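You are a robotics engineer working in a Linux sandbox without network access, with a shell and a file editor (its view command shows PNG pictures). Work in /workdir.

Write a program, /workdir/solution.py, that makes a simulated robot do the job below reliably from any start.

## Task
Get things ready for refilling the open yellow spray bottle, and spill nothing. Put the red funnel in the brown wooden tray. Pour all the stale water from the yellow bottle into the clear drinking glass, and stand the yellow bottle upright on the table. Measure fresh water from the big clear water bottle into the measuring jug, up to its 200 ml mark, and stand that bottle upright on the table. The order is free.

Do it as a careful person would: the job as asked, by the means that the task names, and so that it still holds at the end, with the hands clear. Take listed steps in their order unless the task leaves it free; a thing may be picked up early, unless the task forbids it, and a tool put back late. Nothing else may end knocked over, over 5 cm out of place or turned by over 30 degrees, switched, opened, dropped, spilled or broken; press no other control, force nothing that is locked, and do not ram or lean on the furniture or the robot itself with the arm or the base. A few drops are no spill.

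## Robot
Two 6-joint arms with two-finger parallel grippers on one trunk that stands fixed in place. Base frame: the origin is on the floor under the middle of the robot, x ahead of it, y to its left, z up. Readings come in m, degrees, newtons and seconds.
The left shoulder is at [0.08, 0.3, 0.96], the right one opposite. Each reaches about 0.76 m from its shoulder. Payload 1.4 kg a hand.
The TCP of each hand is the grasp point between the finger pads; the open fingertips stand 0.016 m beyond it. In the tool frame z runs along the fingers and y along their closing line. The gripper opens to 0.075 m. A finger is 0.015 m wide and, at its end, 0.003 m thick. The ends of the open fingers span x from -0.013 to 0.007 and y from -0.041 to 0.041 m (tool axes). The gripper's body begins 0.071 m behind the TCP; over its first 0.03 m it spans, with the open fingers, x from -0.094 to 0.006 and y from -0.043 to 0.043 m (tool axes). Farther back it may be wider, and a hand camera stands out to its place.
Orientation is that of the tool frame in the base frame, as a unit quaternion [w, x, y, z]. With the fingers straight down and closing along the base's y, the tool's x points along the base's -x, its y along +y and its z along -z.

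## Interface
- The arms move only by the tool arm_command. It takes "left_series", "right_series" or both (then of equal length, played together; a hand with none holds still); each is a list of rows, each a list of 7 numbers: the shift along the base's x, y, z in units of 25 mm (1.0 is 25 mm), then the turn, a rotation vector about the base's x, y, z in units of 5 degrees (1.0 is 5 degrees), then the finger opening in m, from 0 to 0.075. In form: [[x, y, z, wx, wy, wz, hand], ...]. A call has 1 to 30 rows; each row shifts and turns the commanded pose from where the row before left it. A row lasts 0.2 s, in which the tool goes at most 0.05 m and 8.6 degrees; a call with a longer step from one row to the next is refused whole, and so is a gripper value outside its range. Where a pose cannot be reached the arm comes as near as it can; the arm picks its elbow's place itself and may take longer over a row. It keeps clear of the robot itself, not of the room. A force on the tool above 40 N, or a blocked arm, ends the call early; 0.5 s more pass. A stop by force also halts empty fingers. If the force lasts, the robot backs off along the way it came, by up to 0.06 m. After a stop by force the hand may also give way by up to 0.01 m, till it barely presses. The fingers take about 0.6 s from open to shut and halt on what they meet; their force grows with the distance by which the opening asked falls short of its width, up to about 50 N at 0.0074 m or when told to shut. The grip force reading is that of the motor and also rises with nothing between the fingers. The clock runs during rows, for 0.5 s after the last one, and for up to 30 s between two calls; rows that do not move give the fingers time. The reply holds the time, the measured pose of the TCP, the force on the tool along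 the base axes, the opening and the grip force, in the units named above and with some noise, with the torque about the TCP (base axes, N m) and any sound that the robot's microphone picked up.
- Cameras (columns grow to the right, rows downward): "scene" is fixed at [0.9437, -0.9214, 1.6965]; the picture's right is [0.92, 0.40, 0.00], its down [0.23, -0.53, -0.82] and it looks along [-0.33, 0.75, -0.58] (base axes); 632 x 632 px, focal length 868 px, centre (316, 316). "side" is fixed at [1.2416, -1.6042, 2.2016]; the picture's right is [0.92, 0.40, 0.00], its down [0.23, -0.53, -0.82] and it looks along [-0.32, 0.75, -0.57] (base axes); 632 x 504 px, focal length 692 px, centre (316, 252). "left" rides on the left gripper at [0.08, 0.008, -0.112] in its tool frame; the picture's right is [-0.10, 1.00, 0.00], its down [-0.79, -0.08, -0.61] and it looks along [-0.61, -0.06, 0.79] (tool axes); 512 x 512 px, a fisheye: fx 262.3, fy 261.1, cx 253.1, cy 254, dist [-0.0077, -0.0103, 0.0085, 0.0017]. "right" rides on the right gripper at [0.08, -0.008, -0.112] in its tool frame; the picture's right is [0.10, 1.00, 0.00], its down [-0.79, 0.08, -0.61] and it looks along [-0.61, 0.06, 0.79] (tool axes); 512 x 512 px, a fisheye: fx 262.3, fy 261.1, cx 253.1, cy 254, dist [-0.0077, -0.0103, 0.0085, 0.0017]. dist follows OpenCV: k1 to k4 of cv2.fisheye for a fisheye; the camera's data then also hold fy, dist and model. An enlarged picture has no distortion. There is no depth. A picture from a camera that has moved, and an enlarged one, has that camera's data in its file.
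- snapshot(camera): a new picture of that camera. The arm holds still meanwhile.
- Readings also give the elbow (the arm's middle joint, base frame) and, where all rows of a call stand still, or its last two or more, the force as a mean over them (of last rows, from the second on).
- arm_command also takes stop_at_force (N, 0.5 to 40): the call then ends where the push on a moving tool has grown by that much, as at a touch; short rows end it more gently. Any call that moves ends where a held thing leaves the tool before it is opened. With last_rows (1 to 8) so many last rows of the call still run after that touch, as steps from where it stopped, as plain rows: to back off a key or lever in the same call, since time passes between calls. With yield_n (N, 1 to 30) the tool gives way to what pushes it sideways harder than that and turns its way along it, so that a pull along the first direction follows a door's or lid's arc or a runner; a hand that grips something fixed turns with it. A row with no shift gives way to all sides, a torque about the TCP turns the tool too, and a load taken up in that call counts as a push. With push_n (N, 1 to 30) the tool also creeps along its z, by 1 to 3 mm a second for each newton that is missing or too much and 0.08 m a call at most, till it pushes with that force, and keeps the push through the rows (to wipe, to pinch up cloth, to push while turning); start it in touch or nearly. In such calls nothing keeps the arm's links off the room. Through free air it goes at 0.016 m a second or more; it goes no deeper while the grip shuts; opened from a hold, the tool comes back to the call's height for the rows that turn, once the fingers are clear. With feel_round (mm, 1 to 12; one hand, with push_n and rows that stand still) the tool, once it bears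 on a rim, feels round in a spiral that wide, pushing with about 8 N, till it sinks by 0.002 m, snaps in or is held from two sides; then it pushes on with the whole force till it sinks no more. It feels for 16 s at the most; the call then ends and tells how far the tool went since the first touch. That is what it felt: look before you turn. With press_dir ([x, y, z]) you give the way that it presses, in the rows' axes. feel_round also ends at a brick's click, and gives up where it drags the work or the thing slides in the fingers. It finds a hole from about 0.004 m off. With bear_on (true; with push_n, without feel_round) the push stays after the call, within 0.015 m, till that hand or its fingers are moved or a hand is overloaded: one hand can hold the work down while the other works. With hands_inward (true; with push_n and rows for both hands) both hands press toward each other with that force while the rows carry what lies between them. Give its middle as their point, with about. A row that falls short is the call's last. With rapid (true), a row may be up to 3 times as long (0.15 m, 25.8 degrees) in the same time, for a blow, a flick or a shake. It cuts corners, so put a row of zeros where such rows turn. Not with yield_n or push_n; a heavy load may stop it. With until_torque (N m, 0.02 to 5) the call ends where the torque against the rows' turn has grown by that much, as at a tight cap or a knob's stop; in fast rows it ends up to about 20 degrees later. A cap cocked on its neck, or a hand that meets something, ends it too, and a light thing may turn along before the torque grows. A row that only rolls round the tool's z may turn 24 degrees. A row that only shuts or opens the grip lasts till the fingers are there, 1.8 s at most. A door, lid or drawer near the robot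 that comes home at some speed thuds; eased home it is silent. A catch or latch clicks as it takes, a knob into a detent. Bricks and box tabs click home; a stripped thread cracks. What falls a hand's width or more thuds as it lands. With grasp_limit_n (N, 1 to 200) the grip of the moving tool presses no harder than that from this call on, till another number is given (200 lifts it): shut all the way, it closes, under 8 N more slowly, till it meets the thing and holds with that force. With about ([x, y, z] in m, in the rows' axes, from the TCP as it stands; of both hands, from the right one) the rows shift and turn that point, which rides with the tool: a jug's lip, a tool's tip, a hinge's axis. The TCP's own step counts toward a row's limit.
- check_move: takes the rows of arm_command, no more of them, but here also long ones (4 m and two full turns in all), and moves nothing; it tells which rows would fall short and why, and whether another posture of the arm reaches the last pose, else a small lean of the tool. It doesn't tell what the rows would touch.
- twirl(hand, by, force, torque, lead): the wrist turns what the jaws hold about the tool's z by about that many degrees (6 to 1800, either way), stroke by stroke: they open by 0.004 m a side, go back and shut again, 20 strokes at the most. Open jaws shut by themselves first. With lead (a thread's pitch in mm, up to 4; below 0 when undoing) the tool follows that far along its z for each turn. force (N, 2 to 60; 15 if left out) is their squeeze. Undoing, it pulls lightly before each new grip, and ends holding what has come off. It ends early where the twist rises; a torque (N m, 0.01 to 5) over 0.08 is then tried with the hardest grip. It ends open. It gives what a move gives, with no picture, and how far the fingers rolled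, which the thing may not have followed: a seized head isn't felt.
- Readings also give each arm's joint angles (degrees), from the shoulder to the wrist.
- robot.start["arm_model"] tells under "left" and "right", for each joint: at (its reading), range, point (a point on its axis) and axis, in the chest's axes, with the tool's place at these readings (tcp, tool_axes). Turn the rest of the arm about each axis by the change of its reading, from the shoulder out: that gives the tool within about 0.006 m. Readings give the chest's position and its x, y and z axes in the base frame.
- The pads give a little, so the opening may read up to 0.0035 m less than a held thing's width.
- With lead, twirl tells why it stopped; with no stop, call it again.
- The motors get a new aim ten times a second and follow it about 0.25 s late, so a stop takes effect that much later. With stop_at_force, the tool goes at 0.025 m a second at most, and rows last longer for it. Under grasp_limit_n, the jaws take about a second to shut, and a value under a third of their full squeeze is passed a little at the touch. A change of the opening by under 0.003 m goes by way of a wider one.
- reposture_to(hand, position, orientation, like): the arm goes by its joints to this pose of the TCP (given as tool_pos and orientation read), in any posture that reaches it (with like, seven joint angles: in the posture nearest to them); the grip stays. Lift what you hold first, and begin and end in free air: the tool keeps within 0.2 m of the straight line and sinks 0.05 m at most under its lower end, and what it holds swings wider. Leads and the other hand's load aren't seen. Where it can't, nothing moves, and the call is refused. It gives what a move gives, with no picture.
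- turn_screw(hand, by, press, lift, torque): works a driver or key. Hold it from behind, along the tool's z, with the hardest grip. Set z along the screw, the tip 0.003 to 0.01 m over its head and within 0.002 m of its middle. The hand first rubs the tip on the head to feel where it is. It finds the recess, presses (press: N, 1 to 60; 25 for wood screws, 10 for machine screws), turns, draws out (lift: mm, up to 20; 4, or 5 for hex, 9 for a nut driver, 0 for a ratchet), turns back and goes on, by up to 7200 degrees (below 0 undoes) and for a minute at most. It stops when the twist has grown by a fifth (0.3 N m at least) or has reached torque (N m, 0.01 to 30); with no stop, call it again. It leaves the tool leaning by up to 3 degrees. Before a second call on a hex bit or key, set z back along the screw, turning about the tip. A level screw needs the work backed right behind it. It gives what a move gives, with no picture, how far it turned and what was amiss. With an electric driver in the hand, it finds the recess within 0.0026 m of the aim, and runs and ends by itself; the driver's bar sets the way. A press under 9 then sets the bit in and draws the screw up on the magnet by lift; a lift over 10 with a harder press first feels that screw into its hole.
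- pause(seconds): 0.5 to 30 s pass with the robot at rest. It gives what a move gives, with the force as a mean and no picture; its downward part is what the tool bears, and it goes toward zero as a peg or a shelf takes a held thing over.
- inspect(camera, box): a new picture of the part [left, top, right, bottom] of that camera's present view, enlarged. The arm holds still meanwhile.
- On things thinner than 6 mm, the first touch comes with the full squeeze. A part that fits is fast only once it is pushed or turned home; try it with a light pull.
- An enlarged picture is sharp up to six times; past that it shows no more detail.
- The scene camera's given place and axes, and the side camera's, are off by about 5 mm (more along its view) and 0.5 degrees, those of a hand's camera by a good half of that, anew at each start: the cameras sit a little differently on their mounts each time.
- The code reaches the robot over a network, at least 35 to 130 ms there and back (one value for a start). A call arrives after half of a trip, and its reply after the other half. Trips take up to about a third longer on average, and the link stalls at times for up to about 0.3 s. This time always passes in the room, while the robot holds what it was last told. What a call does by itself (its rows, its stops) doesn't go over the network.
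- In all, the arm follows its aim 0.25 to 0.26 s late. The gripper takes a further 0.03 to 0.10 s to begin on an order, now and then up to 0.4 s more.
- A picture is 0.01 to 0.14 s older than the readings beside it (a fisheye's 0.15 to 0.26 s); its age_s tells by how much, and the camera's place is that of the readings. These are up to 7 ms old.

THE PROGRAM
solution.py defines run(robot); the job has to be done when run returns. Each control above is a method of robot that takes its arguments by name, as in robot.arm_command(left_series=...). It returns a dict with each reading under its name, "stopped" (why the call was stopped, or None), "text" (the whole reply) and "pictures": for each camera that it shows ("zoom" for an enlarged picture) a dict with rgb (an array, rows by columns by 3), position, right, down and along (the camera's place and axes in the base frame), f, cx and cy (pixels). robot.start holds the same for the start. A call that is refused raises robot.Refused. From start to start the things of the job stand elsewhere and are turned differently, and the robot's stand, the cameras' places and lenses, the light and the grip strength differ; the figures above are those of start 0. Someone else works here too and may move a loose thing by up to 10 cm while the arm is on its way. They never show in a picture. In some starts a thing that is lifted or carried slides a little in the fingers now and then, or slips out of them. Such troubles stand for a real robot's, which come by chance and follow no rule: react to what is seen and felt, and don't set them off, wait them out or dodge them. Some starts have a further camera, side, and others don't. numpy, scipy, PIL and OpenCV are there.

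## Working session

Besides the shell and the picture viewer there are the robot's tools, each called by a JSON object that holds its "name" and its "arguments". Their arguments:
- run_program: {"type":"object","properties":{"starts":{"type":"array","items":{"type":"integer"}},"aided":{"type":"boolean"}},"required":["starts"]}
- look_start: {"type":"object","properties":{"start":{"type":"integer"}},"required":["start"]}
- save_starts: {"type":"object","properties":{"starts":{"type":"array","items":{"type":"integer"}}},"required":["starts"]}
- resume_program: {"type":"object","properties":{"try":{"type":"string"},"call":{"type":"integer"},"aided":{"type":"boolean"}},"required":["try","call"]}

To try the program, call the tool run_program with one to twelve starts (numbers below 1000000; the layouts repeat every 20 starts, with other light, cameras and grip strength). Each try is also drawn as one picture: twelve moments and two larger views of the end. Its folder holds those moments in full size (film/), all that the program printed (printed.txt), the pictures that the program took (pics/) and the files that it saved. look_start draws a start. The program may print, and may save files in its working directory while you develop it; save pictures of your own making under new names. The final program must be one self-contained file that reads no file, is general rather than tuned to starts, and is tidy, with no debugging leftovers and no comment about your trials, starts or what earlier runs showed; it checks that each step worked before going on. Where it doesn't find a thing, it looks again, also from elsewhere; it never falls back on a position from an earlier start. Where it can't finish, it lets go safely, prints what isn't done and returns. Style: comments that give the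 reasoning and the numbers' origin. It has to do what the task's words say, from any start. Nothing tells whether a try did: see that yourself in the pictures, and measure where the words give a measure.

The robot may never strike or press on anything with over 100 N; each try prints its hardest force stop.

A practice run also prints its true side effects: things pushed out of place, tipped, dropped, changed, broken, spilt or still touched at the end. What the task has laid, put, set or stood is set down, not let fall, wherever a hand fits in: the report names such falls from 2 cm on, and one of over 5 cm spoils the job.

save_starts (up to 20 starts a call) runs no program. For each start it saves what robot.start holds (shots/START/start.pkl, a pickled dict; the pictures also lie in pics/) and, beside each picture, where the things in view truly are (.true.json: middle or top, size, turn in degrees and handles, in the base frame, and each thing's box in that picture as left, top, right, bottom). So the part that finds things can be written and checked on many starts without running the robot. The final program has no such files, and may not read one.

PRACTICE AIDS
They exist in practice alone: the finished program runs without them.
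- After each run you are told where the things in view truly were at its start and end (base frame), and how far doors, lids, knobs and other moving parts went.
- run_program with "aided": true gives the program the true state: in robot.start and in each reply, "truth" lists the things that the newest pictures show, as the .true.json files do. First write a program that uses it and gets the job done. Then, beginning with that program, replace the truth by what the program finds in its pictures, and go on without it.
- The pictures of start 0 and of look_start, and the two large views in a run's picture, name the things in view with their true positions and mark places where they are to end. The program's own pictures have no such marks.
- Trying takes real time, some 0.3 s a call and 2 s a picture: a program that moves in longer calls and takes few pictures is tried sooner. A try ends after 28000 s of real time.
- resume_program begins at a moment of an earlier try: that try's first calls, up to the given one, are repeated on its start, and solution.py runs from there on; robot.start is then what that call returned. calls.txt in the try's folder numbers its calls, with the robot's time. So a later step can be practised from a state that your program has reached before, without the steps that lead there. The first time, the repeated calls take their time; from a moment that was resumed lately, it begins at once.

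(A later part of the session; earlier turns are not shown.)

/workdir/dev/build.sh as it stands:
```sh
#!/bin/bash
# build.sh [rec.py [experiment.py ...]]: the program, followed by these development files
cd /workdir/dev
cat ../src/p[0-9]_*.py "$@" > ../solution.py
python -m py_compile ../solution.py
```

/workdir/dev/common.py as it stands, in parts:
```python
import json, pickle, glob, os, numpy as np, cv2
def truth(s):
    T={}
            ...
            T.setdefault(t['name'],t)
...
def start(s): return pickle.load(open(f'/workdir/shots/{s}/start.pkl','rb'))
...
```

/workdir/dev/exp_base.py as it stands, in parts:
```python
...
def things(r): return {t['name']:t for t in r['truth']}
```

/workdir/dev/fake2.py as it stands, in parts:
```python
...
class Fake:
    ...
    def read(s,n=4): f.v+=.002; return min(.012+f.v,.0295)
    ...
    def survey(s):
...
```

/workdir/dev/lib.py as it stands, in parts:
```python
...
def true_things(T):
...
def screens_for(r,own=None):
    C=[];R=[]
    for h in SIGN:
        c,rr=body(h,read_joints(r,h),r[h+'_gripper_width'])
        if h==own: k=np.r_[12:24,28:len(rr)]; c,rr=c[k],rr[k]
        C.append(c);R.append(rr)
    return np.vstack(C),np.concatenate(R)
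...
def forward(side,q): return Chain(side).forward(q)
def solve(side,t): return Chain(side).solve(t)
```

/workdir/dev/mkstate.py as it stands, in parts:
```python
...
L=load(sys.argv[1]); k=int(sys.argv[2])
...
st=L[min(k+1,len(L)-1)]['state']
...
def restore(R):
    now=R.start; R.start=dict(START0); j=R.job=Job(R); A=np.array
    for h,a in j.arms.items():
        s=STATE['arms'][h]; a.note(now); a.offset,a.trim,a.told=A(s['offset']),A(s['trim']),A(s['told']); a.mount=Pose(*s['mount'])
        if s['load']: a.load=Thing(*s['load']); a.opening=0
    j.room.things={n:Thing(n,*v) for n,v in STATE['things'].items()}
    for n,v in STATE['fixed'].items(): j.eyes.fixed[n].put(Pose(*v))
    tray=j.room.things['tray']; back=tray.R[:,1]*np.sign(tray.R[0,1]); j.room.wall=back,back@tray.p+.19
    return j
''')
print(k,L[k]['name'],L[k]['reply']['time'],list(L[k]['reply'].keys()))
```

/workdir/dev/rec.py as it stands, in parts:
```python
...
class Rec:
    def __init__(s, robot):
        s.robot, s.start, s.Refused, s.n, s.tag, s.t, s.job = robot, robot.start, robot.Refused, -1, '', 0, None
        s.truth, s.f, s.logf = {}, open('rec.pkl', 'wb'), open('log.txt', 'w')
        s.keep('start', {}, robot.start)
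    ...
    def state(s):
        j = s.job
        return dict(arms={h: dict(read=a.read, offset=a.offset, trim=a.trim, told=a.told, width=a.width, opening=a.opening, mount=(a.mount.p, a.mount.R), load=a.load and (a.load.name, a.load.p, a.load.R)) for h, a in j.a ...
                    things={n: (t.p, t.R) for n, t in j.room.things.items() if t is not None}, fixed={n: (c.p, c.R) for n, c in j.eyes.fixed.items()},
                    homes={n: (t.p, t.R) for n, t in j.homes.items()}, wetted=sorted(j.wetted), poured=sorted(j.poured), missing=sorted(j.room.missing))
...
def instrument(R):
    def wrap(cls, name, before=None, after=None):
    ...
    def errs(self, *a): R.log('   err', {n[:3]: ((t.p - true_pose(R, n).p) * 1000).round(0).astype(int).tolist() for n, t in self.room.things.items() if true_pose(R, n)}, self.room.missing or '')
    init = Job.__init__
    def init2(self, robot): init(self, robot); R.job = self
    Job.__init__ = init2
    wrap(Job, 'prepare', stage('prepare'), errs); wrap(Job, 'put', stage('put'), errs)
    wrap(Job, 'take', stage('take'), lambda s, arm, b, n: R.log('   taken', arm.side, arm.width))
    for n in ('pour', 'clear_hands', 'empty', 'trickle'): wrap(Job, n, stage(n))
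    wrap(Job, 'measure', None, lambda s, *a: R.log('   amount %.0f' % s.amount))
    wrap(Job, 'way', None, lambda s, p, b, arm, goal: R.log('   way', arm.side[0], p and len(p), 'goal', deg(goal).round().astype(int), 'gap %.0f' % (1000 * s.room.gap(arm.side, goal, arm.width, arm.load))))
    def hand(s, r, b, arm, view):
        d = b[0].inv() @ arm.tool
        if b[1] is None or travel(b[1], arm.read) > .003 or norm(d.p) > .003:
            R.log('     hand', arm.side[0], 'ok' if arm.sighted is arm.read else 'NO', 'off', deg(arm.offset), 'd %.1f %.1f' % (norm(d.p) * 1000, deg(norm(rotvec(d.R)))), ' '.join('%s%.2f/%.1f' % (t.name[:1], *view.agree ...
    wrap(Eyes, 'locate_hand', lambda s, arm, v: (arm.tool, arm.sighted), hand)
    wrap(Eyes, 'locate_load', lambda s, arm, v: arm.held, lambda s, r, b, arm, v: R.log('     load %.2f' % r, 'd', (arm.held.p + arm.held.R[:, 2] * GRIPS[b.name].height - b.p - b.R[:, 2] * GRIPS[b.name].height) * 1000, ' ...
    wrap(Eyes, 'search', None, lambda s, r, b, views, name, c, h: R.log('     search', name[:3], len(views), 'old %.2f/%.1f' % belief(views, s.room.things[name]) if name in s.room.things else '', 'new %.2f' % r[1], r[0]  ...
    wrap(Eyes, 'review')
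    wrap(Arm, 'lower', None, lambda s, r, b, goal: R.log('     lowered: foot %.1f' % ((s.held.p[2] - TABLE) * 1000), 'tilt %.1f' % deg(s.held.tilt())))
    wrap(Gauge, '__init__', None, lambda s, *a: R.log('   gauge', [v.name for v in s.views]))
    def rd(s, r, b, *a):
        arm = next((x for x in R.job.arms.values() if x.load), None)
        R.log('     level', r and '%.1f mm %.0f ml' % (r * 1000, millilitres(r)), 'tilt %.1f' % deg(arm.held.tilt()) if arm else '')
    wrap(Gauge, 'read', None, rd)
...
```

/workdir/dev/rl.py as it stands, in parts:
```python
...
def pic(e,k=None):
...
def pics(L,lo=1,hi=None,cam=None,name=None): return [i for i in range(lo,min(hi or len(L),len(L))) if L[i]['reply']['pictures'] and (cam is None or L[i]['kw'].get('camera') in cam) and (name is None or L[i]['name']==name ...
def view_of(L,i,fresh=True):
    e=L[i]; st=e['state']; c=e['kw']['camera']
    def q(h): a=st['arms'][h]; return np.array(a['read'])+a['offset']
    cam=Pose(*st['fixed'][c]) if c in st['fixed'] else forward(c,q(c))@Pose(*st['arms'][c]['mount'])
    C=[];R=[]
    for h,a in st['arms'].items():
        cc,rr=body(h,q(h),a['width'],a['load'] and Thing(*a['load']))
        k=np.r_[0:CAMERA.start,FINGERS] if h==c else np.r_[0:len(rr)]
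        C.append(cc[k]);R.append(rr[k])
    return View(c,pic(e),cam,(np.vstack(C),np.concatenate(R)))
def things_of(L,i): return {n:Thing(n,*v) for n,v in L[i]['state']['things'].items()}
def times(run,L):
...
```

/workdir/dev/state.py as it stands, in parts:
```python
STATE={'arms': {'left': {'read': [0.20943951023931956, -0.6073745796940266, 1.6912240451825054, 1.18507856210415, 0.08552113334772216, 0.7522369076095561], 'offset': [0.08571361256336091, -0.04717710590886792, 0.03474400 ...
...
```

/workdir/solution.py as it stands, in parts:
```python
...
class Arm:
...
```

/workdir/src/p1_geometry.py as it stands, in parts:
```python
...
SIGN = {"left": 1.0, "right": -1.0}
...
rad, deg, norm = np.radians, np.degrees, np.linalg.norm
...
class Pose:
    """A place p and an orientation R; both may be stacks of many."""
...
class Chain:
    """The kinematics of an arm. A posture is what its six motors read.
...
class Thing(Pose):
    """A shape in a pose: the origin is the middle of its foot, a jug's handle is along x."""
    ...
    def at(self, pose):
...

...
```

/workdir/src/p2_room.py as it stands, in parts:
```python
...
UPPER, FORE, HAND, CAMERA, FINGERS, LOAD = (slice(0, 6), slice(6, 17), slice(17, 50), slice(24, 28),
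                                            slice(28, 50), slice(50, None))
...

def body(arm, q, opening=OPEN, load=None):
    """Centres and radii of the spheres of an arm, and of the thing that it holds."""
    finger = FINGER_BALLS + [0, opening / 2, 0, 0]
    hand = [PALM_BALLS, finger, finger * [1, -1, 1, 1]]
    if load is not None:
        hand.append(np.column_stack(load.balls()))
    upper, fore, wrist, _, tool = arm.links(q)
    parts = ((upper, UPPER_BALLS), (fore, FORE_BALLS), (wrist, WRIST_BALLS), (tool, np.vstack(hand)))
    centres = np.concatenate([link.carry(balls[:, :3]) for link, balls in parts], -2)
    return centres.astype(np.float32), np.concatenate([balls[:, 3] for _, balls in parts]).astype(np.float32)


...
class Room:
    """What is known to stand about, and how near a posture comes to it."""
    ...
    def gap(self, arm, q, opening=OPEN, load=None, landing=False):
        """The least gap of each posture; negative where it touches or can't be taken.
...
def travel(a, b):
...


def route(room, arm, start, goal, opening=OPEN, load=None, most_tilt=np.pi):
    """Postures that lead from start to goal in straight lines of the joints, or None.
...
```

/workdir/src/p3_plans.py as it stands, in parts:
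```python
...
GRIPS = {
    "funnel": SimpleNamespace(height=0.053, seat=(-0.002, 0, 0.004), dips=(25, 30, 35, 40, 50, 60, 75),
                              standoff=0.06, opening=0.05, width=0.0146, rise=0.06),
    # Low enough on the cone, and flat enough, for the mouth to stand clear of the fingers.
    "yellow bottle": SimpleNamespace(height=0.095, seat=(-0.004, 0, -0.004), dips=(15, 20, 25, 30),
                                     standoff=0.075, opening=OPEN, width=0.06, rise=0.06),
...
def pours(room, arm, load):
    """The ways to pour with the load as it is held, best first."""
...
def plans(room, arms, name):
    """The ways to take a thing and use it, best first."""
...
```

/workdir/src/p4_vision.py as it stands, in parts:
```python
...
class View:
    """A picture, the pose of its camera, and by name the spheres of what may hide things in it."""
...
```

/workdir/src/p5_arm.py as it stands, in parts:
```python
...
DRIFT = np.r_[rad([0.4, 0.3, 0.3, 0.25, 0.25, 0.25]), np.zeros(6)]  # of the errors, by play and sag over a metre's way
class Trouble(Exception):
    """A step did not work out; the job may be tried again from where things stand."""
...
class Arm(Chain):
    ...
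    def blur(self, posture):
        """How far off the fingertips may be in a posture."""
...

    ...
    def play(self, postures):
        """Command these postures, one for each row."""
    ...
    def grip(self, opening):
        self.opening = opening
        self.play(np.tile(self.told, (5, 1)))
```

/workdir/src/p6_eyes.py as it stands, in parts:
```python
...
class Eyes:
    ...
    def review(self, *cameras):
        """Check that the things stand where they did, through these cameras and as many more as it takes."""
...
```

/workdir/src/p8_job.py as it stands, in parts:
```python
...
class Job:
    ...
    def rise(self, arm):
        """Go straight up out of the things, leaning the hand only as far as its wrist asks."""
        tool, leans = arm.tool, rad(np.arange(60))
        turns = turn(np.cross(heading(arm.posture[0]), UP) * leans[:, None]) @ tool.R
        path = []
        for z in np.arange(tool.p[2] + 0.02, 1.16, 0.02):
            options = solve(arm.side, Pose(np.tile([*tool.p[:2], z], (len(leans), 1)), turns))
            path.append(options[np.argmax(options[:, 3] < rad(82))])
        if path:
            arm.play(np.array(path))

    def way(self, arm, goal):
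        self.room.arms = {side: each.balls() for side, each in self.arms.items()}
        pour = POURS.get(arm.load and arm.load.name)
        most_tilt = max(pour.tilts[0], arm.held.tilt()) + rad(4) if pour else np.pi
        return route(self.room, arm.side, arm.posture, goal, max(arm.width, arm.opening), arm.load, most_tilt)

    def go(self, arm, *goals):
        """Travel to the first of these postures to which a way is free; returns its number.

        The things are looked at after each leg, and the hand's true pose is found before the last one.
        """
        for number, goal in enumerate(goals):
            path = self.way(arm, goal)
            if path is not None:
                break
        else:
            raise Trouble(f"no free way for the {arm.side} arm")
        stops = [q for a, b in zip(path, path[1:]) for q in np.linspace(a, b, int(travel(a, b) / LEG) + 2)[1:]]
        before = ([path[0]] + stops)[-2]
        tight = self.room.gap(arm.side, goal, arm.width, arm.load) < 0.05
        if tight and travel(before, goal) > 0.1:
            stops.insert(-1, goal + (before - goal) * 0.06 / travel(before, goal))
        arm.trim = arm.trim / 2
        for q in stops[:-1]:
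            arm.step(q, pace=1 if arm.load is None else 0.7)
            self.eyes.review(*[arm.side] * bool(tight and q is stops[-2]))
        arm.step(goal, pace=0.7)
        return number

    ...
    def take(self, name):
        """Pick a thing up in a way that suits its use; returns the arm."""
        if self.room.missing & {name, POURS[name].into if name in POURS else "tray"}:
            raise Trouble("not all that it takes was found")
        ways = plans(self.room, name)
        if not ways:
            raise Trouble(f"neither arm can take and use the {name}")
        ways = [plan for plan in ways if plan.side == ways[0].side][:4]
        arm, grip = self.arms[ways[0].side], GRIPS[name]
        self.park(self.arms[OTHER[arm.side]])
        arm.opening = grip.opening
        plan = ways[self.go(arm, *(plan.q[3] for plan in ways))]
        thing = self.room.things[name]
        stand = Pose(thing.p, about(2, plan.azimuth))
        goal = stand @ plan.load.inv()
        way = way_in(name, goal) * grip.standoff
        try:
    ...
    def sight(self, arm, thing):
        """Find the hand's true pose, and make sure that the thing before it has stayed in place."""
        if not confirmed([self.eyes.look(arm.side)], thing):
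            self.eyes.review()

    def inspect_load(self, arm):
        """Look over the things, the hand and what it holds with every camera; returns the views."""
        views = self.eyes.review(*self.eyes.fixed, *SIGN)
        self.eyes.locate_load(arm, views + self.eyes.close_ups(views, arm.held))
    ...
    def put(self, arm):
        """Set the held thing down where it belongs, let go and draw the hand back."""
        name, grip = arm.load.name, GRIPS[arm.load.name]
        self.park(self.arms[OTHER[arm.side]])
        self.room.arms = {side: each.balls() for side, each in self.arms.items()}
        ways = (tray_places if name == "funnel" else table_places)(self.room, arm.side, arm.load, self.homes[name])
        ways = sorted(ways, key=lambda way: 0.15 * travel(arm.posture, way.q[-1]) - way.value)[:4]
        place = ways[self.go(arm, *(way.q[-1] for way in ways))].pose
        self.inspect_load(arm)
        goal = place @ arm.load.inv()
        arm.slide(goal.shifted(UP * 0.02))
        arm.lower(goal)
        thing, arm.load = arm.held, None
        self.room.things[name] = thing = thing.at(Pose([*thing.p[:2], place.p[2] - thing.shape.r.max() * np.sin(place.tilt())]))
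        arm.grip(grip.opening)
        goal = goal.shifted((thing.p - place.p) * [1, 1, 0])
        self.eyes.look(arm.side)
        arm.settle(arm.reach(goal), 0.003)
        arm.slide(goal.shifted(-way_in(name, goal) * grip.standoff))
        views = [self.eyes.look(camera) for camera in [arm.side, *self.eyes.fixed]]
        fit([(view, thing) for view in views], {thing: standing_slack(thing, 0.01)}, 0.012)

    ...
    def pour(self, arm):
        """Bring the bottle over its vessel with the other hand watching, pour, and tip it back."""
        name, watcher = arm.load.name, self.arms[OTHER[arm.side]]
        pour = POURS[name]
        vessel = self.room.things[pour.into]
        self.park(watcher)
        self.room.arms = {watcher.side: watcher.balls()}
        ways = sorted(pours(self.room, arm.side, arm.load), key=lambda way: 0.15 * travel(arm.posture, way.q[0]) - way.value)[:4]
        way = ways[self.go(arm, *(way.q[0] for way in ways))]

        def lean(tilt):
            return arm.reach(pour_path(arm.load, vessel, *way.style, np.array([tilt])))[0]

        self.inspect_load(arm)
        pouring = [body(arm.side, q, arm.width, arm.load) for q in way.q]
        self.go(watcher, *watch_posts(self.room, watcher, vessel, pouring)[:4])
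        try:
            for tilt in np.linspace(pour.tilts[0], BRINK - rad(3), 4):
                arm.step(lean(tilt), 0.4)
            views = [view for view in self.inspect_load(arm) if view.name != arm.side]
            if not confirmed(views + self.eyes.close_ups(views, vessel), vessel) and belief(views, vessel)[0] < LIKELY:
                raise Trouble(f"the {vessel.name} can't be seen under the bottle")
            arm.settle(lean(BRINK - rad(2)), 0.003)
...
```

View /workdir/view/a.png

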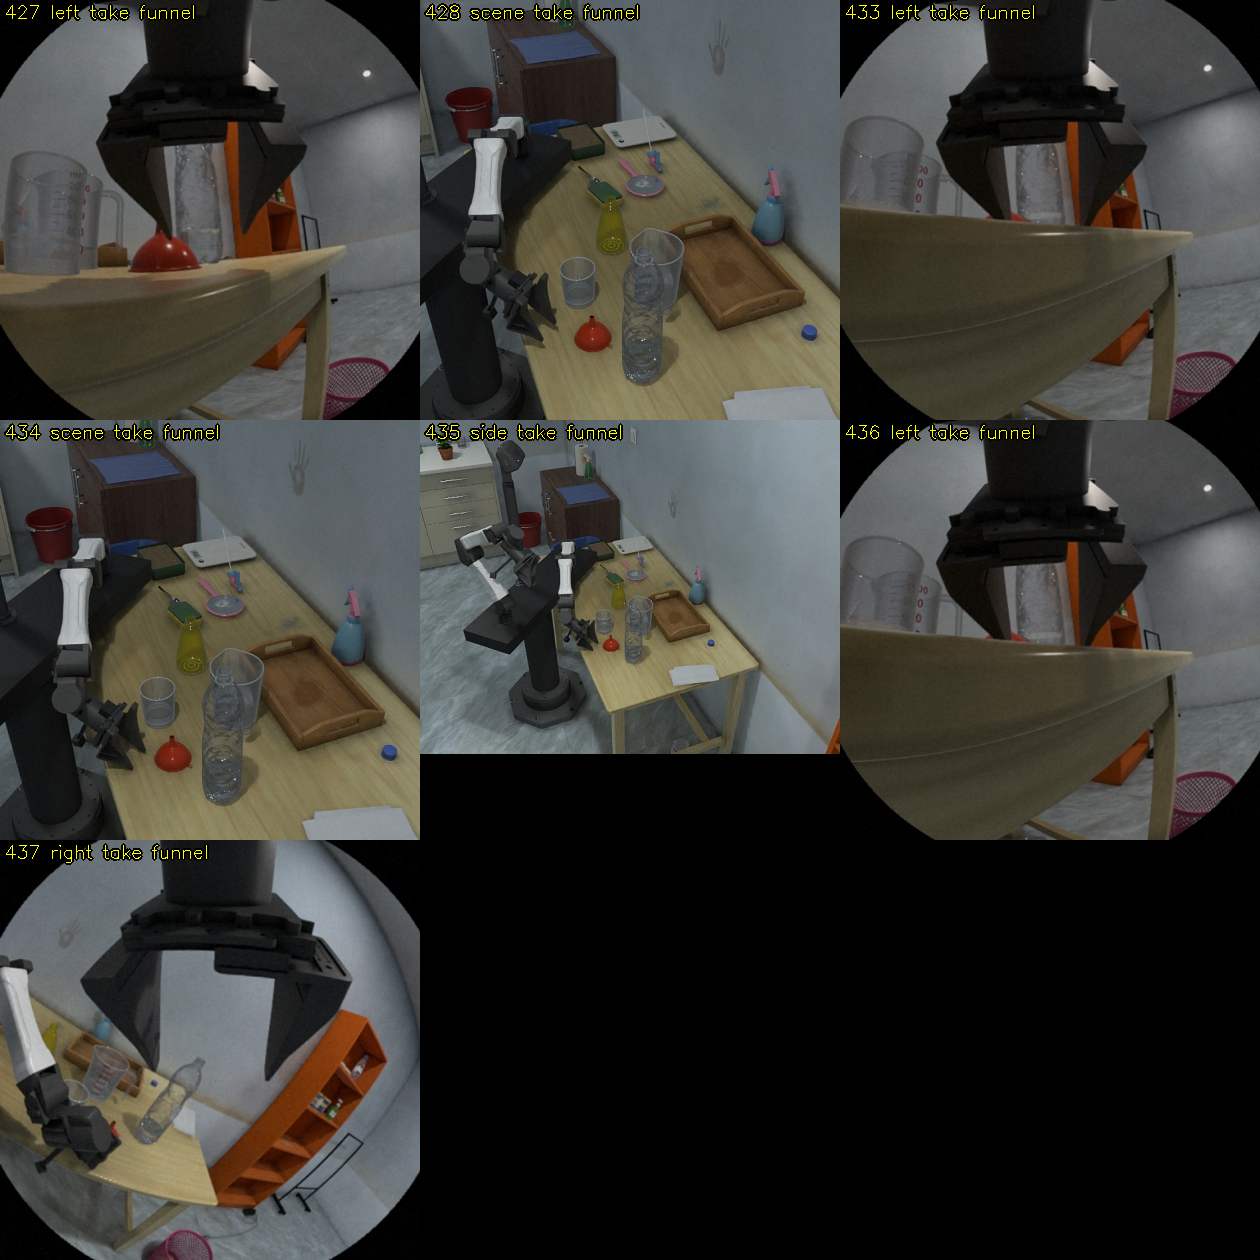

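```bash
cd /workdir; for s in 0 2; do grep -E "level|amount|gauge|lowered|trickle" runs/010_start$s/log.txt | awk '{$1="";print}' | sed 's/level //; s/ tilt//' | tr '\n' ';'; echo; echo; done; cd dev; export OMP_NUM_THREADS=1; python ek2.py 010_start1 010_start2 | awk '{print $1,$2,$3,$4,$5,$6,$7,$8,$9,$10,$11,$12,$13}' | cut -c1-58 | paste - - -
```

```text
 132s gauge ['scene', 'side', 'left']; 155s 29.1 mm 196 ml 130.3; 158s 29.1 mm 196 ml 130.3; 186s lowered: foot -5.8 1.0; 255s gauge ['left', 'side', 'scene']; 255s == trickle r big wall 590; 257s None 86.2; 259s None 86.7; 260s None 86.7; 262s None 87.4; 264s None 88.3; 266s None 88.6; 267s None 88.6; 269s None 89.3; 271s None 89.8; 273s None 89.8; 274s None 90.4; 276s None 91.2; 278s None 91.7; 280s None 92.1; 282s None 92.6; 283s 15.0 mm 91 ml 93.4; 284s 16.4 mm 101 ml 93.4; 286s 18.1 mm 113 ml 94.3; 287s 21.0 mm 135 ml 94.3; 288s 23.0 mm 151 ml 94.4; 289s 24.8 mm 164 ml 94.5; 291s 26.2 mm 175 ml 94.5; 292s 27.5 mm 185 ml 94.4; 293s 28.7 mm 194 ml 94.5; 298s 29.6 mm 201 ml 87.1; 298s amount 201; 316s lowered: foot -2.6 0.5;

 81s lowered: foot 30.3 1.1; 167s gauge ['scene', 'right', 'side']; 189s 29.2 mm 197 ml 129.8; 192s 29.1 mm 197 ml 129.8; 222s lowered: foot 1.6 0.8; 304s gauge ['side', 'left', 'scene']; 304s == trickle r big wall 667; 307s None 86.5; 308s None 87.2; 310s None 87.7; 312s None 87.6; 314s None 88.4; 316s None 88.6; 318s None 89.3; 320s None 90.1; 322s None 90.6; 324s None 91.0; 326s None 91.6; 328s None 91.6; 330s 15.6 mm 95 ml 92.5; 331s 17.1 mm 107 ml 93.0; 333s 20.1 mm 129 ml 93.5; 334s 22.2 mm 145 ml 93.5; 336s 24.8 mm 164 ml 93.4; 337s 25.4 mm 169 ml 93.4; 338s 25.7 mm 171 ml 93.5; 340s 27.6 mm 185 ml 93.5; 341s 28.4 mm 191 ml 93.5; 346s 29.7 mm 201 ml 85.6; 346s amount 201; 370s lowered: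 foot -0.2 1.7;

17 l prepare ok 0.7s blur 15>3 d 13 2.8 [-0.1 -0.3 -0.	18 r prepare ok 0.6s blur 15>4 d 10 1.9 [-0. -0.3 -0.1	29 l take funn ok 0.2s blur 7>1 d 4 0.8 [ 0.
32 l take funn ok 0.0s blur 1>1 d 1 0.2 [ 0.	34 l take funn ok 0.0s blur 1>1 d 0 0.1 [ 0.1	38 l take funn ok 0.0s blur 1>1 d 2 0.3 [-0.2 0.2
42 l take funn ok 0.0s blur 1>1 d 0 0.0 [-0.1 0.2	50 l take funn ok 0.0s blur 2>1 d 2 0.2 [0.1 0.4	66 l put l fun ok 0.1s blur 7>1 d 4 0.6 [-0.
72 l put l fun ok 0.0s blur 2>1 d 1 0.2 [0.	86 l put l fun ok 0.1s blur 4>1 d 2 0.3 [0.	95 l put l fun ok 0.1s blur 4>1 d 1 0.3 [0.
110 l take yell ok 0.2s blur 5>1 d 6 0.7 [ 0.	113 l take yell ok 0.0s blur 2>1 d 2 0.3 [ 0.3	118 l take yell ok 0.0s blur 2>1 d 1 0.2 [0.4 0.
120 l take yell ok 0.0s blur 1>1 d 1 0.0 [0.4 0.	124 l take yell ok 0.0s blur 2>1 d 1 0.2 [0.2 0.2	128 l take yell ok 0.0s blur 2>1 d 2 0.2 [0.1 0.3
137 l take yell ok 0.0s blur 3>1 d 1 0.2 [0.2 0.2	149 l pour l ye ok 0.2s blur 3>1 d 3 0.4 [	154 l pour l ye ok 0.0s blur 1>1 d 1 0.1 [
164 l pour l ye ok 0.0s blur 2>1 d 1 0.1 [	206 l put l yel ok 0.1s blur 7>2 d 4 0.3 [0.1	218 l put l yel ok 0.1s blur 4>1 d 2 0.1 [
225 l put l yel ok 0.0s blur 3>1 d 1 0.2 [0.5	231 l take big ok 0.0s blur 1>1 d 0 0.1 [0.5 0.4	236 l take big ok 0.0s blur 2>1 d 2 0.3 [0.5 0.3
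241 l take big ok 0.0s blur 2>1 d 1 0.1 [ 0.5	259 l take big ok 0.1s blur 5>1 d 4 0.5 [ 0.5	263 l take big ok 0.0s blur 2>1 d 0 0.1 [ 0.4
266 l take big ok 0.0s blur 2>1 d 1 0.1 [ 0.5	271 l take big ok 0.0s blur 2>1 d 0 0.1 [ 0.5	275 l take big ok 0.0s blur 3>2 d 2 0.2 [ 0.4
287 l take big NO 0.0s blur 4>4 d 0 0.0 [ 0.4	299 l pour l bi ok 0.1s blur 5>1 d 4 0.3 [-0.	309 l pour l bi ok 0.0s blur 3>1 d 1 0.3 [
406 l put l big NO 0.0s blur 6>6 d 0 0.0 [	419 l put l big ok 0.1s blur 7>2 d 9 1.2 [0.2	429 l put l big ok 0.1s blur 4>1 d 10 1.6 [
438 l clear_han ok 0.0s blur 2>1 d 3 0.4 [ 0. 1.3	443 l clear_han ok 0.0s blur 2>1 d 4 0.3 [-0.2 1.2 -0.2	448 l clear_han ok 0.0s blur 3>1 d 2 0.2 [-0.2 0.8 -0.1
452 l clear_han ok 0.0s blur 2>1 d 1 0.1 [-0.3 0.6 -0.1	17 l prepare ok 0.6s blur 15>4 d 10 2.2 [ 0.1 -0.2	18 r prepare ok 0.6s blur 15>4 d 20 3.0 [-0.1 -0.3 -0.1
26 l take funn ok 0.2s blur 8>1 d 2 0.9 [ 0.1	29 l take funn ok 0.0s blur 1>1 d 1 0.1 [ 0.1	35 l take funn ok 0.0s blur 2>1 d 1 0.2 [ 0.1
39 l take funn ok 0.0s blur 2>1 d 0 0.0 [ 0.1	47 l take funn ok 0.0s blur 2>1 d 1 0.1 [ 0.	63 l put l fun ok 0.1s blur 8>3 d 6 0.4 [-0.4
68 l put l fun ok 0.1s blur 3>2 d 3 0.3 [-0.2	78 l put l fun ok 0.1s blur 4>1 d 3 0.1 [-0.2	87 l put l fun ok 0.1s blur 4>1 d 2 0.2 [-0.
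100 l take yell ok 0.2s blur 5>1 d 4 0.1 [-0.5 1.1	104 l take yell ok 0.0s blur 2>1 d 0 0.1 [-0.6 1.1	114 l take yell ok 0.0s blur 2>1 d 0 0.1 [-0.5 1.1
128 l take yell ok 0.0s blur 3>1 d 2 0.1 [-0.7 1.	132 l take yell ok 0.0s blur 2>1 d 2 0.1 [-0.6 1.2	134 l take yell ok 0.0s blur 1>1 d 0 0.2 [-0.6 1.2
138 l take yell ok 0.0s blur 2>1 d 1 0.1 [-0.4 1.1	142 l take yell ok 0.0s blur 2>1 d 0 0.1 [-0.4 1.1	150 l take yell ok 0.0s blur 2>1 d 2 0.2 [-0.4 1.2
159 l pour l ye ok 0.1s blur 3>1 d 3 0.6 [-0.3	169 l pour l ye ok 0.0s blur 2>1 d 0 0.2 [-0.3	204 l put l yel ok 0.1s blur 7>2 d 4 0.4 [-0.2
209 l put l yel ok 0.0s blur 3>2 d 2 0.2 [-0.1	222 l put l yel ok 0.1s blur 4>1 d 2 0.3 [-0.3	229 l put l yel ok 0.0s blur 3>1 d 1 0.2 [-0.2
255 r take big ok 0.2s blur 8>1 d 3 0.9 [-0.1 -0.1	258 r take big ok 0.0s blur 2>1 d 1 0.3 [-0. -0.	260 r take big ok 0.0s blur 1>1 d 1 0.2 [ 0.1
265 r take big ok 0.0s blur 2>1 d 3 0.5 [ 0.3	271 r take big ok 0.0s blur 3>1 d 1 0.1 [ 0.3	283 l take big ok 0.2s blur 4>2 d 2 0.4 [-0.2 1.1
284 r take big ok 0.0s blur 3>2 d 6 0.8 [ 0.4	293 r pour r bi ok 0.2s blur 4>1 d 3 0.6 [	304 r pour r bi ok 0.0s blur 2>1 d 2 0.2 [
392 r put r big NO 0.1s blur 6>6 d 0 0.0 [	405 r put r big ok 0.1s blur 7>1 d 5 0.5 [	414 r put r big ok 0.1s blur 3>1 d 3 0.7 [
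```

```bash
cd /workdir; cat > dev/ed.py <<'E'
def sub(path, pairs):
    s=open('/workdir/'+path).read()
    for a,b in pairs:
        assert s.count(a)==1,(path,a,s.count(a))
        s=s.replace(a,b)
    open('/workdir/'+path,'w').write(s)
def between(path,a,b,new):
    s=open('/workdir/'+path).read(); assert s.count(a)==1,(path,a,s.count(a)); i=s.index(a); j=s.index(b,i) if b else len(s); open('/workdir/'+path,'w').write(s[:i]+new+s[j:])
E
cd dev; python - <<'E'
from ed import *
sub('src/p8_job.py',[('solve(arm.side, Pose(np.tile','arm.solve(Pose(np.tile'),('route(self.room, arm.side,','route(self.room, arm,'),('self.room.gap(arm.side,','self.room.gap(arm,'),
("self.eyes.review(*[arm.side] * bool(tight and q is stops[-2]))","unsure = arm.blur(goal) > 0.006 or tight and q is stops[-2]\n            self.eyes.review(*([arm.side] if unsure else []))"),
('plans(self.room, name)','plans(self.room, self.arms, name)'),('plan.side == ways[0].side','plan.arm is ways[0].arm'),('self.arms[ways[0].side], GRIPS','ways[0].arm, GRIPS'),
('''            self.eyes.review()

''','''            self.eyes.review()
        if arm.blur(arm.posture) > 0.005:
            raise Trouble(f"the {arm.side} hand's camera does not tell where it is")

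'''),('(self.room, arm.side, arm.load, self','(self.room, arm, arm.load, self'),('pours(self.room, arm.side,','pours(self.room, arm,'),('body(arm.side,','body(arm,')])
sub('src/p5_arm.py',[('''        self.play(np.tile(self.told, (5, 1)))''','''        self.play(np.tile(self.told, (5, 1)))
        self.doubt = self.doubt + np.diag(DRIFT**2) * 0.3  # a load that comes or goes bends the arm''')])
sub('dev/rec.py',[("read=a.read, offset=a.offset,","read=a.posture, errors=a.errors, doubt=a.doubt,"),("s.room.gap(arm.side,","s.room.gap(arm,"),("wrap(Eyes, 'locate_hand', lambda s, arm, v: (arm.tool, arm.sighted), hand)","wrap(Eyes, 'locate_hand', lambda s, arm, v: (arm.tool, arm.errors, arm.blur(arm.posture)), hand)"),
("if b[1] is None or travel(b[1], arm.read) > .003 or norm(d.p) > .003:","if True:"),("'ok' if arm.sighted is arm.read else 'NO', 'off', deg(arm.offset),","'ok' if arm.errors is not b[1] else 'NO', 'blur %.0f>%.0f' % (b[2] * 1000, arm.blur(arm.posture) * 1000), deg(arm.errors[3:6]),"),
("    wrap(Eyes, 'review')","    wrap(Eyes, 'review'); wrap(Arm, 'play'); wrap(Arm, 'reach')")])
between('dev/rl.py','def view_of(','def things_of','''def chain_of(L,i,h): a=L[i]['state']['arms'][h]; return Chain(h,np.array(a['errors'])),np.array(a['read'])
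def view_of(L,i):
    e=L[i]; st=e['state']; c=e['kw']['camera']; k=min(i+1,len(L)-1); S={}
    for h,a in st['arms'].items():
        ch,q=chain_of(L,i,h); cc,rr=body(ch,q,a['width']); m=np.r_[0:CAMERA.start,FINGERS] if h==c else np.r_[0:len(rr)]; S[h]=cc[m],rr[m]
    if c in st['fixed']: cam=Pose(*L[k]['state']['fixed'][c])
    else: cam=chain_of(L,k,c)[0].forward(chain_of(L,i,c)[1])@Pose(*st['arms'][c]['mount'])
    return View(c,pic(e),cam,S)
def held_of(L,i):
    for h,a in L[i]['state']['arms'].items():
        if a['load']: ch,q=chain_of(L,i,h); t=Thing(*a['load']); return t.at(ch.forward(q)@t)
''')
sub('dev/lib.py',[("body(h,read_joints","body(Chain(h),read_joints")])
sub('dev/mkstate.py',[("a.offset,a.trim,a.told=A(s['offset'])","a.doubt=A(s['doubt']); a.errors,a.trim,a.told=A(s['errors'])"),("    return j\n","    j.homes={n:Pose(*v) for n,v in STATE['homes'].items()}; j.wetted,j.poured,j.room.missing=(set(STATE[k]) for k in ('wetted','poured','missing'))\n    return j\n")])
E
cat fake2.py tp1.py
```

```text
# dry run on a kinematic stand-in with start pictures only
import sys,importlib.util,os; from lib import *
class Fake:
    class Refused(Exception): pass
    def __init__(s,n):
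        s.start=start(n); s.start['truth']=list(truth(n).values()); s.pose={h:forward(h,read_joints(s.start,h)) for h in SIGN}; s.t=0; s.calls=0; s.w={h:.075 for h in SIGN}
    def reply(s):
        r=dict(s.start); r['time']=round(s.t,1)
        for h in SIGN:
            q=deg(solve(h,s.pose[h])); g=-SIGN[h]; r[h+'_joint angles']=[g*q[0],q[1],0,q[2],q[3],90+g*q[4],g*q[5]]; r[h+'_gripper_width']=s.w[h]
        return r
    def arm_command(s,**k):
        s.calls+=1; s.t+=.5
        for h in SIGN:
            assert len(k.get(h+'_series',[]))<=30
            for row in k.get(h+'_series',[]):
                assert norm(row[:3])<=2 and norm(row[3:6])*5<=8.6,row
                s.pose[h].nudge(np.r_[np.array(row[:3])*.025,rad(row[3:6])*5]); s.t+=.2
                if row[6]>0: s.w[h]=row[6]
                elif s.w[h] in (.075,.05): z=s.pose[h].p[2]; s.w[h]=.012 if z<.82 else .057 if z<.9 else .068
        r=s.reply(); r['pictures']={}; return r
    def snapshot(s,camera): r=s.reply(); r['pictures']={camera:s.start['pictures'][camera]}; return r
    def inspect(s,camera,box): return {'pictures':{'zoom':s.start['pictures'][camera]}}
if __name__=='__main__':
    os.chdir('/tmp'); sp=importlib.util.spec_from_file_location('sol','/workdir/solution.py'); m=importlib.util.module_from_spec(sp); sp.loader.exec_module(m)
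    m.Eyes.locate_hand=lambda *a:None; m.Eyes.locate_load=lambda *a:1.; m.confirmed=lambda *a:True
    f=Fake(int(sys.argv[1])); f.v=0
    def read(s,n=4): f.v+=.002; return min(.012+f.v,.0295)
    m.Gauge.read=read; m.Gauge.evidence=lambda s,v:0*s.levels
    def survey(s):
        s.room.things={n:m.Thing(n,t.p,t.R) for n,t in true_things(truth(int(sys.argv[1]))).items()}; return [s.look(c) for c in s.fixed]
    m.Eyes.survey=survey; m.fit=lambda *a:None
    m.Arm.lower=lambda s,goal:s.glide(s.reach(goal))
    Fake.pause=lambda s,seconds:dict(s.reply(),pictures={})
    m.run(f); print(f.t,f.calls)
from lib import *
import time,sys
for s in range(20):
    room=true_room(truth(s))
    for n in GRIPS:
        t=time.time(); P=plans(room,n); dt=time.time()-t
        if not P: print(s,n,'NONE'); continue
        p=P[0]; u=p.use
        print(s,n[:6],'%.1fs'%dt,len(P),{x.side[0] for x in P},p.side,'v %.2f (%.2f %.2f)'%(p.value,*p.parts),'dip %d az %d'%(round(deg(p.dip)),deg(p.azimuth)),np.round(deg(p.q[0])),
          ('az %d spin %d ex %.3f'%(deg(u.style[0]),deg(u.style[1]),u.style[2]),np.round(deg(u.q[-1]))) if n in POURS else 'lean %d'%deg(u.pose.tilt()))
```

```bash
cd /workdir/dev; export OMP_NUM_THREADS=1; sed -i 's/m.Eyes.locate_hand=lambda \*a:None;/m.Eyes.locate_hand=lambda *a:None; m.Arm.blur=lambda *a:.001;/' fake2.py; ./build.sh rec.py; python fake2.py 3; tail -3 /tmp/log.txt
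cat > sv1.py <<'E'
# survey on the saved starts (start pictures only), against the truth
from lib import *
import sys,time
np.set_printoptions(precision=1,suppress=True,linewidth=200)
for s in map(int,sys.argv[1:]):
    st=start(s); R=SimpleNamespace(start=st,snapshot=lambda camera:{'pictures':st['pictures']})
    arms={h:Arm(R,h) for h in SIGN}; room=Room(); eyes=Eyes(R,arms,room); eyes.close_ups=lambda *a:[]; t=time.time(); eyes.survey(); T=true_things(truth(s))
    print(s,'%.0fs'%(time.time()-t),list(eyes.fixed),{n[:3]:((x.p-T[n].p)*1000)[:2].round().astype(int).tolist() for n,x in room.things.items()},room.missing,*[deg(a.errors[3:6]) for a in arms.values()])
E
python sv1.py 0 1 2 3 4 5 6 7 8 9 & python sv1.py 10 11 12 13 14 15 16 17 18 19; wait
```

```text
Trouble: the water was not seen to come to rest in the glass.
Done: putting the funnel in the tray.
Done: emptying the yellow bottle into the glass and standing it up.
Done: measuring 200 ml into the jug and standing the big bottle up.
338.8999999999929 223
341 328s == clear_hands  wall 15
341 328s    way l 5 goal [ 12 -36  98  67   5  45] gap 72
348 339s end wall 15 cpu 15
10 7s ['scene', 'side'] {'yel': [3, -3], 'big': [0, 0], 'jug': [0, 0], 'gla': [1, 0], 'tra': [-1, -2]} {'funnel'} [-0.2  0.5 -1.9] [-0.6 -1.3 -0.3]
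11 7s ['scene', 'side'] {'fun': [0, 1], 'yel': [1, 1], 'big': [0, -1], 'jug': [0, 1], 'gla': [0, 0], 'tra': [0, 1]} set() [ 1.1 -0.8  1.8] [0. 0. 0.]
12 6s ['scene', 'side'] {'fun': [0, 0], 'yel': [0, 0], 'big': [0, 1], 'jug': [-1, 1], 'gla': [0, 0], 'tra': [-1, 1]} set() [-0.6  0.7  1. ] [ 4.7 -0.9  2.7]
13 7s ['scene', 'side'] {'fun': [1, 2], 'yel': [1, 1], 'big': [0, 1], 'jug': [0, -2], 'gla': [0, -1], 'tra': [12, 0]} set() [-2.5 -0.1 -2.8] [-1.4  0.7  0.6]
14 6s ['scene', 'side'] {'fun': [0, 0], 'yel': [432, -132], 'big': [1, 2], 'jug': [1, 1], 'gla': [0, 0], 'tra': [0, 2]} set() [-0.2  1.4  0.8] [3.4 0.2 1.6]
15 6s ['scene', 'side'] {'fun': [-1, 0], 'yel': [0, 0], 'big': [0, 0], 'jug': [1, 0], 'gla': [0, 0], 'tra': [-1, 0]} set() [-0.9 -0.9  3.1] [ 2.3 -0.4 -0.8]
16 6s ['scene', 'side'] {'fun': [0, 0], 'yel': [1, 0], 'big': [0, -1], 'jug': [0, 1], 'gla': [0, 0], 'tra': [-1, 0]} set() [-1.8 -0.7  1.5] [ 2.   2.8 -1.9]
17 6s ['scene', 'side'] {'fun': [0, 1], 'yel': [-4, -1], 'big': [0, 1], 'jug': [0, 1], 'gla': [-1, 1], 'tra': [0, -1]} set() [ 1.7 -0.3 -2.3] [-0.8  0.5  1.1]
18 6s ['scene', 'side'] {'fun': [0, 0], 'yel': [0, 0], 'big': [0, 0], 'jug': [0, -1], 'gla': [0, 0], 'tra': [-2, 1]} set() [-3.1 -1.9  2.4] [-2.5 -1.5 -3.4]
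19 6s ['scene', 'side'] {'yel': [3, -2], 'big': [0, -1], 'jug': [0, 0], 'gla': [0, 0], 'tra': [0, -2]} {'funnel'} [-1.2  0.1  0.6] [-0.2 -2.9 -0.9]
0 7s ['scene', 'side'] {'fun': [0, -2], 'yel': [3, -1], 'big': [-1, -1], 'jug': [0, -1], 'gla': [0, 0], 'tra': [0, -5]} set() [-4.3 -2.8 -4.8] [ 0.4 -0.4  0.3]
1 7s ['scene', 'side'] {'fun': [1, -1], 'yel': [3, -2], 'big': [0, 0], 'jug': [0, 0], 'gla': [0, -1], 'tra': [0, -2]} set() [1.3 2.1 1.2] [0. 0. 0.]
2 7s ['scene', 'side'] {'fun': [0, -1], 'yel': [-4, -3], 'big': [-1, -3], 'jug': [-1, -2], 'gla': [0, -1], 'tra': [-1, -3]} set() [-0.6 -1.4  2.5] [2.  0.8 1.1]
3 7s ['scene', 'side'] {'fun': [-1, -2], 'yel': [-3, -2], 'big': [0, 1], 'jug': [0, -1], 'gla': [0, -1], 'tra': [0, -2]} set() [ 1.6 -1.3 -2.2] [ 1.8 -2.7 -0.8]
4 7s ['scene', 'side'] {'fun': [0, 0], 'yel': [0, 0], 'big': [0, 0], 'jug': [0, 0], 'gla': [0, 0], 'tra': [0, -1]} set() [ 0.2 -2.9  2.7] [ 0.6 -3.   0.6]
5 7s ['scene', 'side'] {'fun': [0, 0], 'yel': [2, -1], 'big': [-1, 0], 'jug': [0, 1], 'gla': [0, 1], 'tra': [-1, -1]} set() [-1.5  0.5  1.5] [0.5 1.1 0.5]
6 6s ['scene', 'side'] {'fun': [0, -2], 'yel': [3, -2], 'big': [0, 0], 'jug': [0, -1], 'gla': [0, 0], 'tra': [-2, -2]} set() [-3.  -0.3 -0.5] [-2.7 -4.2  3. ]
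7 7s ['scene', 'side'] {'fun': [0, 0], 'yel': [-4, -2], 'big': [-1, -1], 'jug': [-1, 1], 'gla': [0, -1], 'tra': [-2, -1]} set() [ 1.8 -0.7  1.1] [0. 0. 0.]
8 7s ['scene', 'side'] {'fun': [0, -1], 'yel': [2, -1], 'big': [0, -1], 'jug': [0, -2], 'gla': [0, 0], 'tra': [0, -2]} set() [-0.5 -1.5  4.2] [-0.   0.1 -0.2]
9 7s ['scene', 'side'] {'fun': [0, -1], 'yel': [2, 0], 'big': [0, 0], 'jug': [0, 0], 'gla': [-1, 0], 'tra': [0, -2]} set() [ 1.6 -0.7  2.5] [-0.4  1.7  2.3]
```

```bash
cd /workdir/dev; python - <<'E'
from ed import *
sub('dev/rec.py',[("        s.truth, s.f,","        if int(robot.start['pictures']['scene']['rgb'].sum()) % 2: s.start = dict(s.start, pictures={k: p for k, p in s.start['pictures'].items() if k != 'side'})\n        s.truth, s.f,")])
E
./build.sh rec.py
```

```text
(no output)
```

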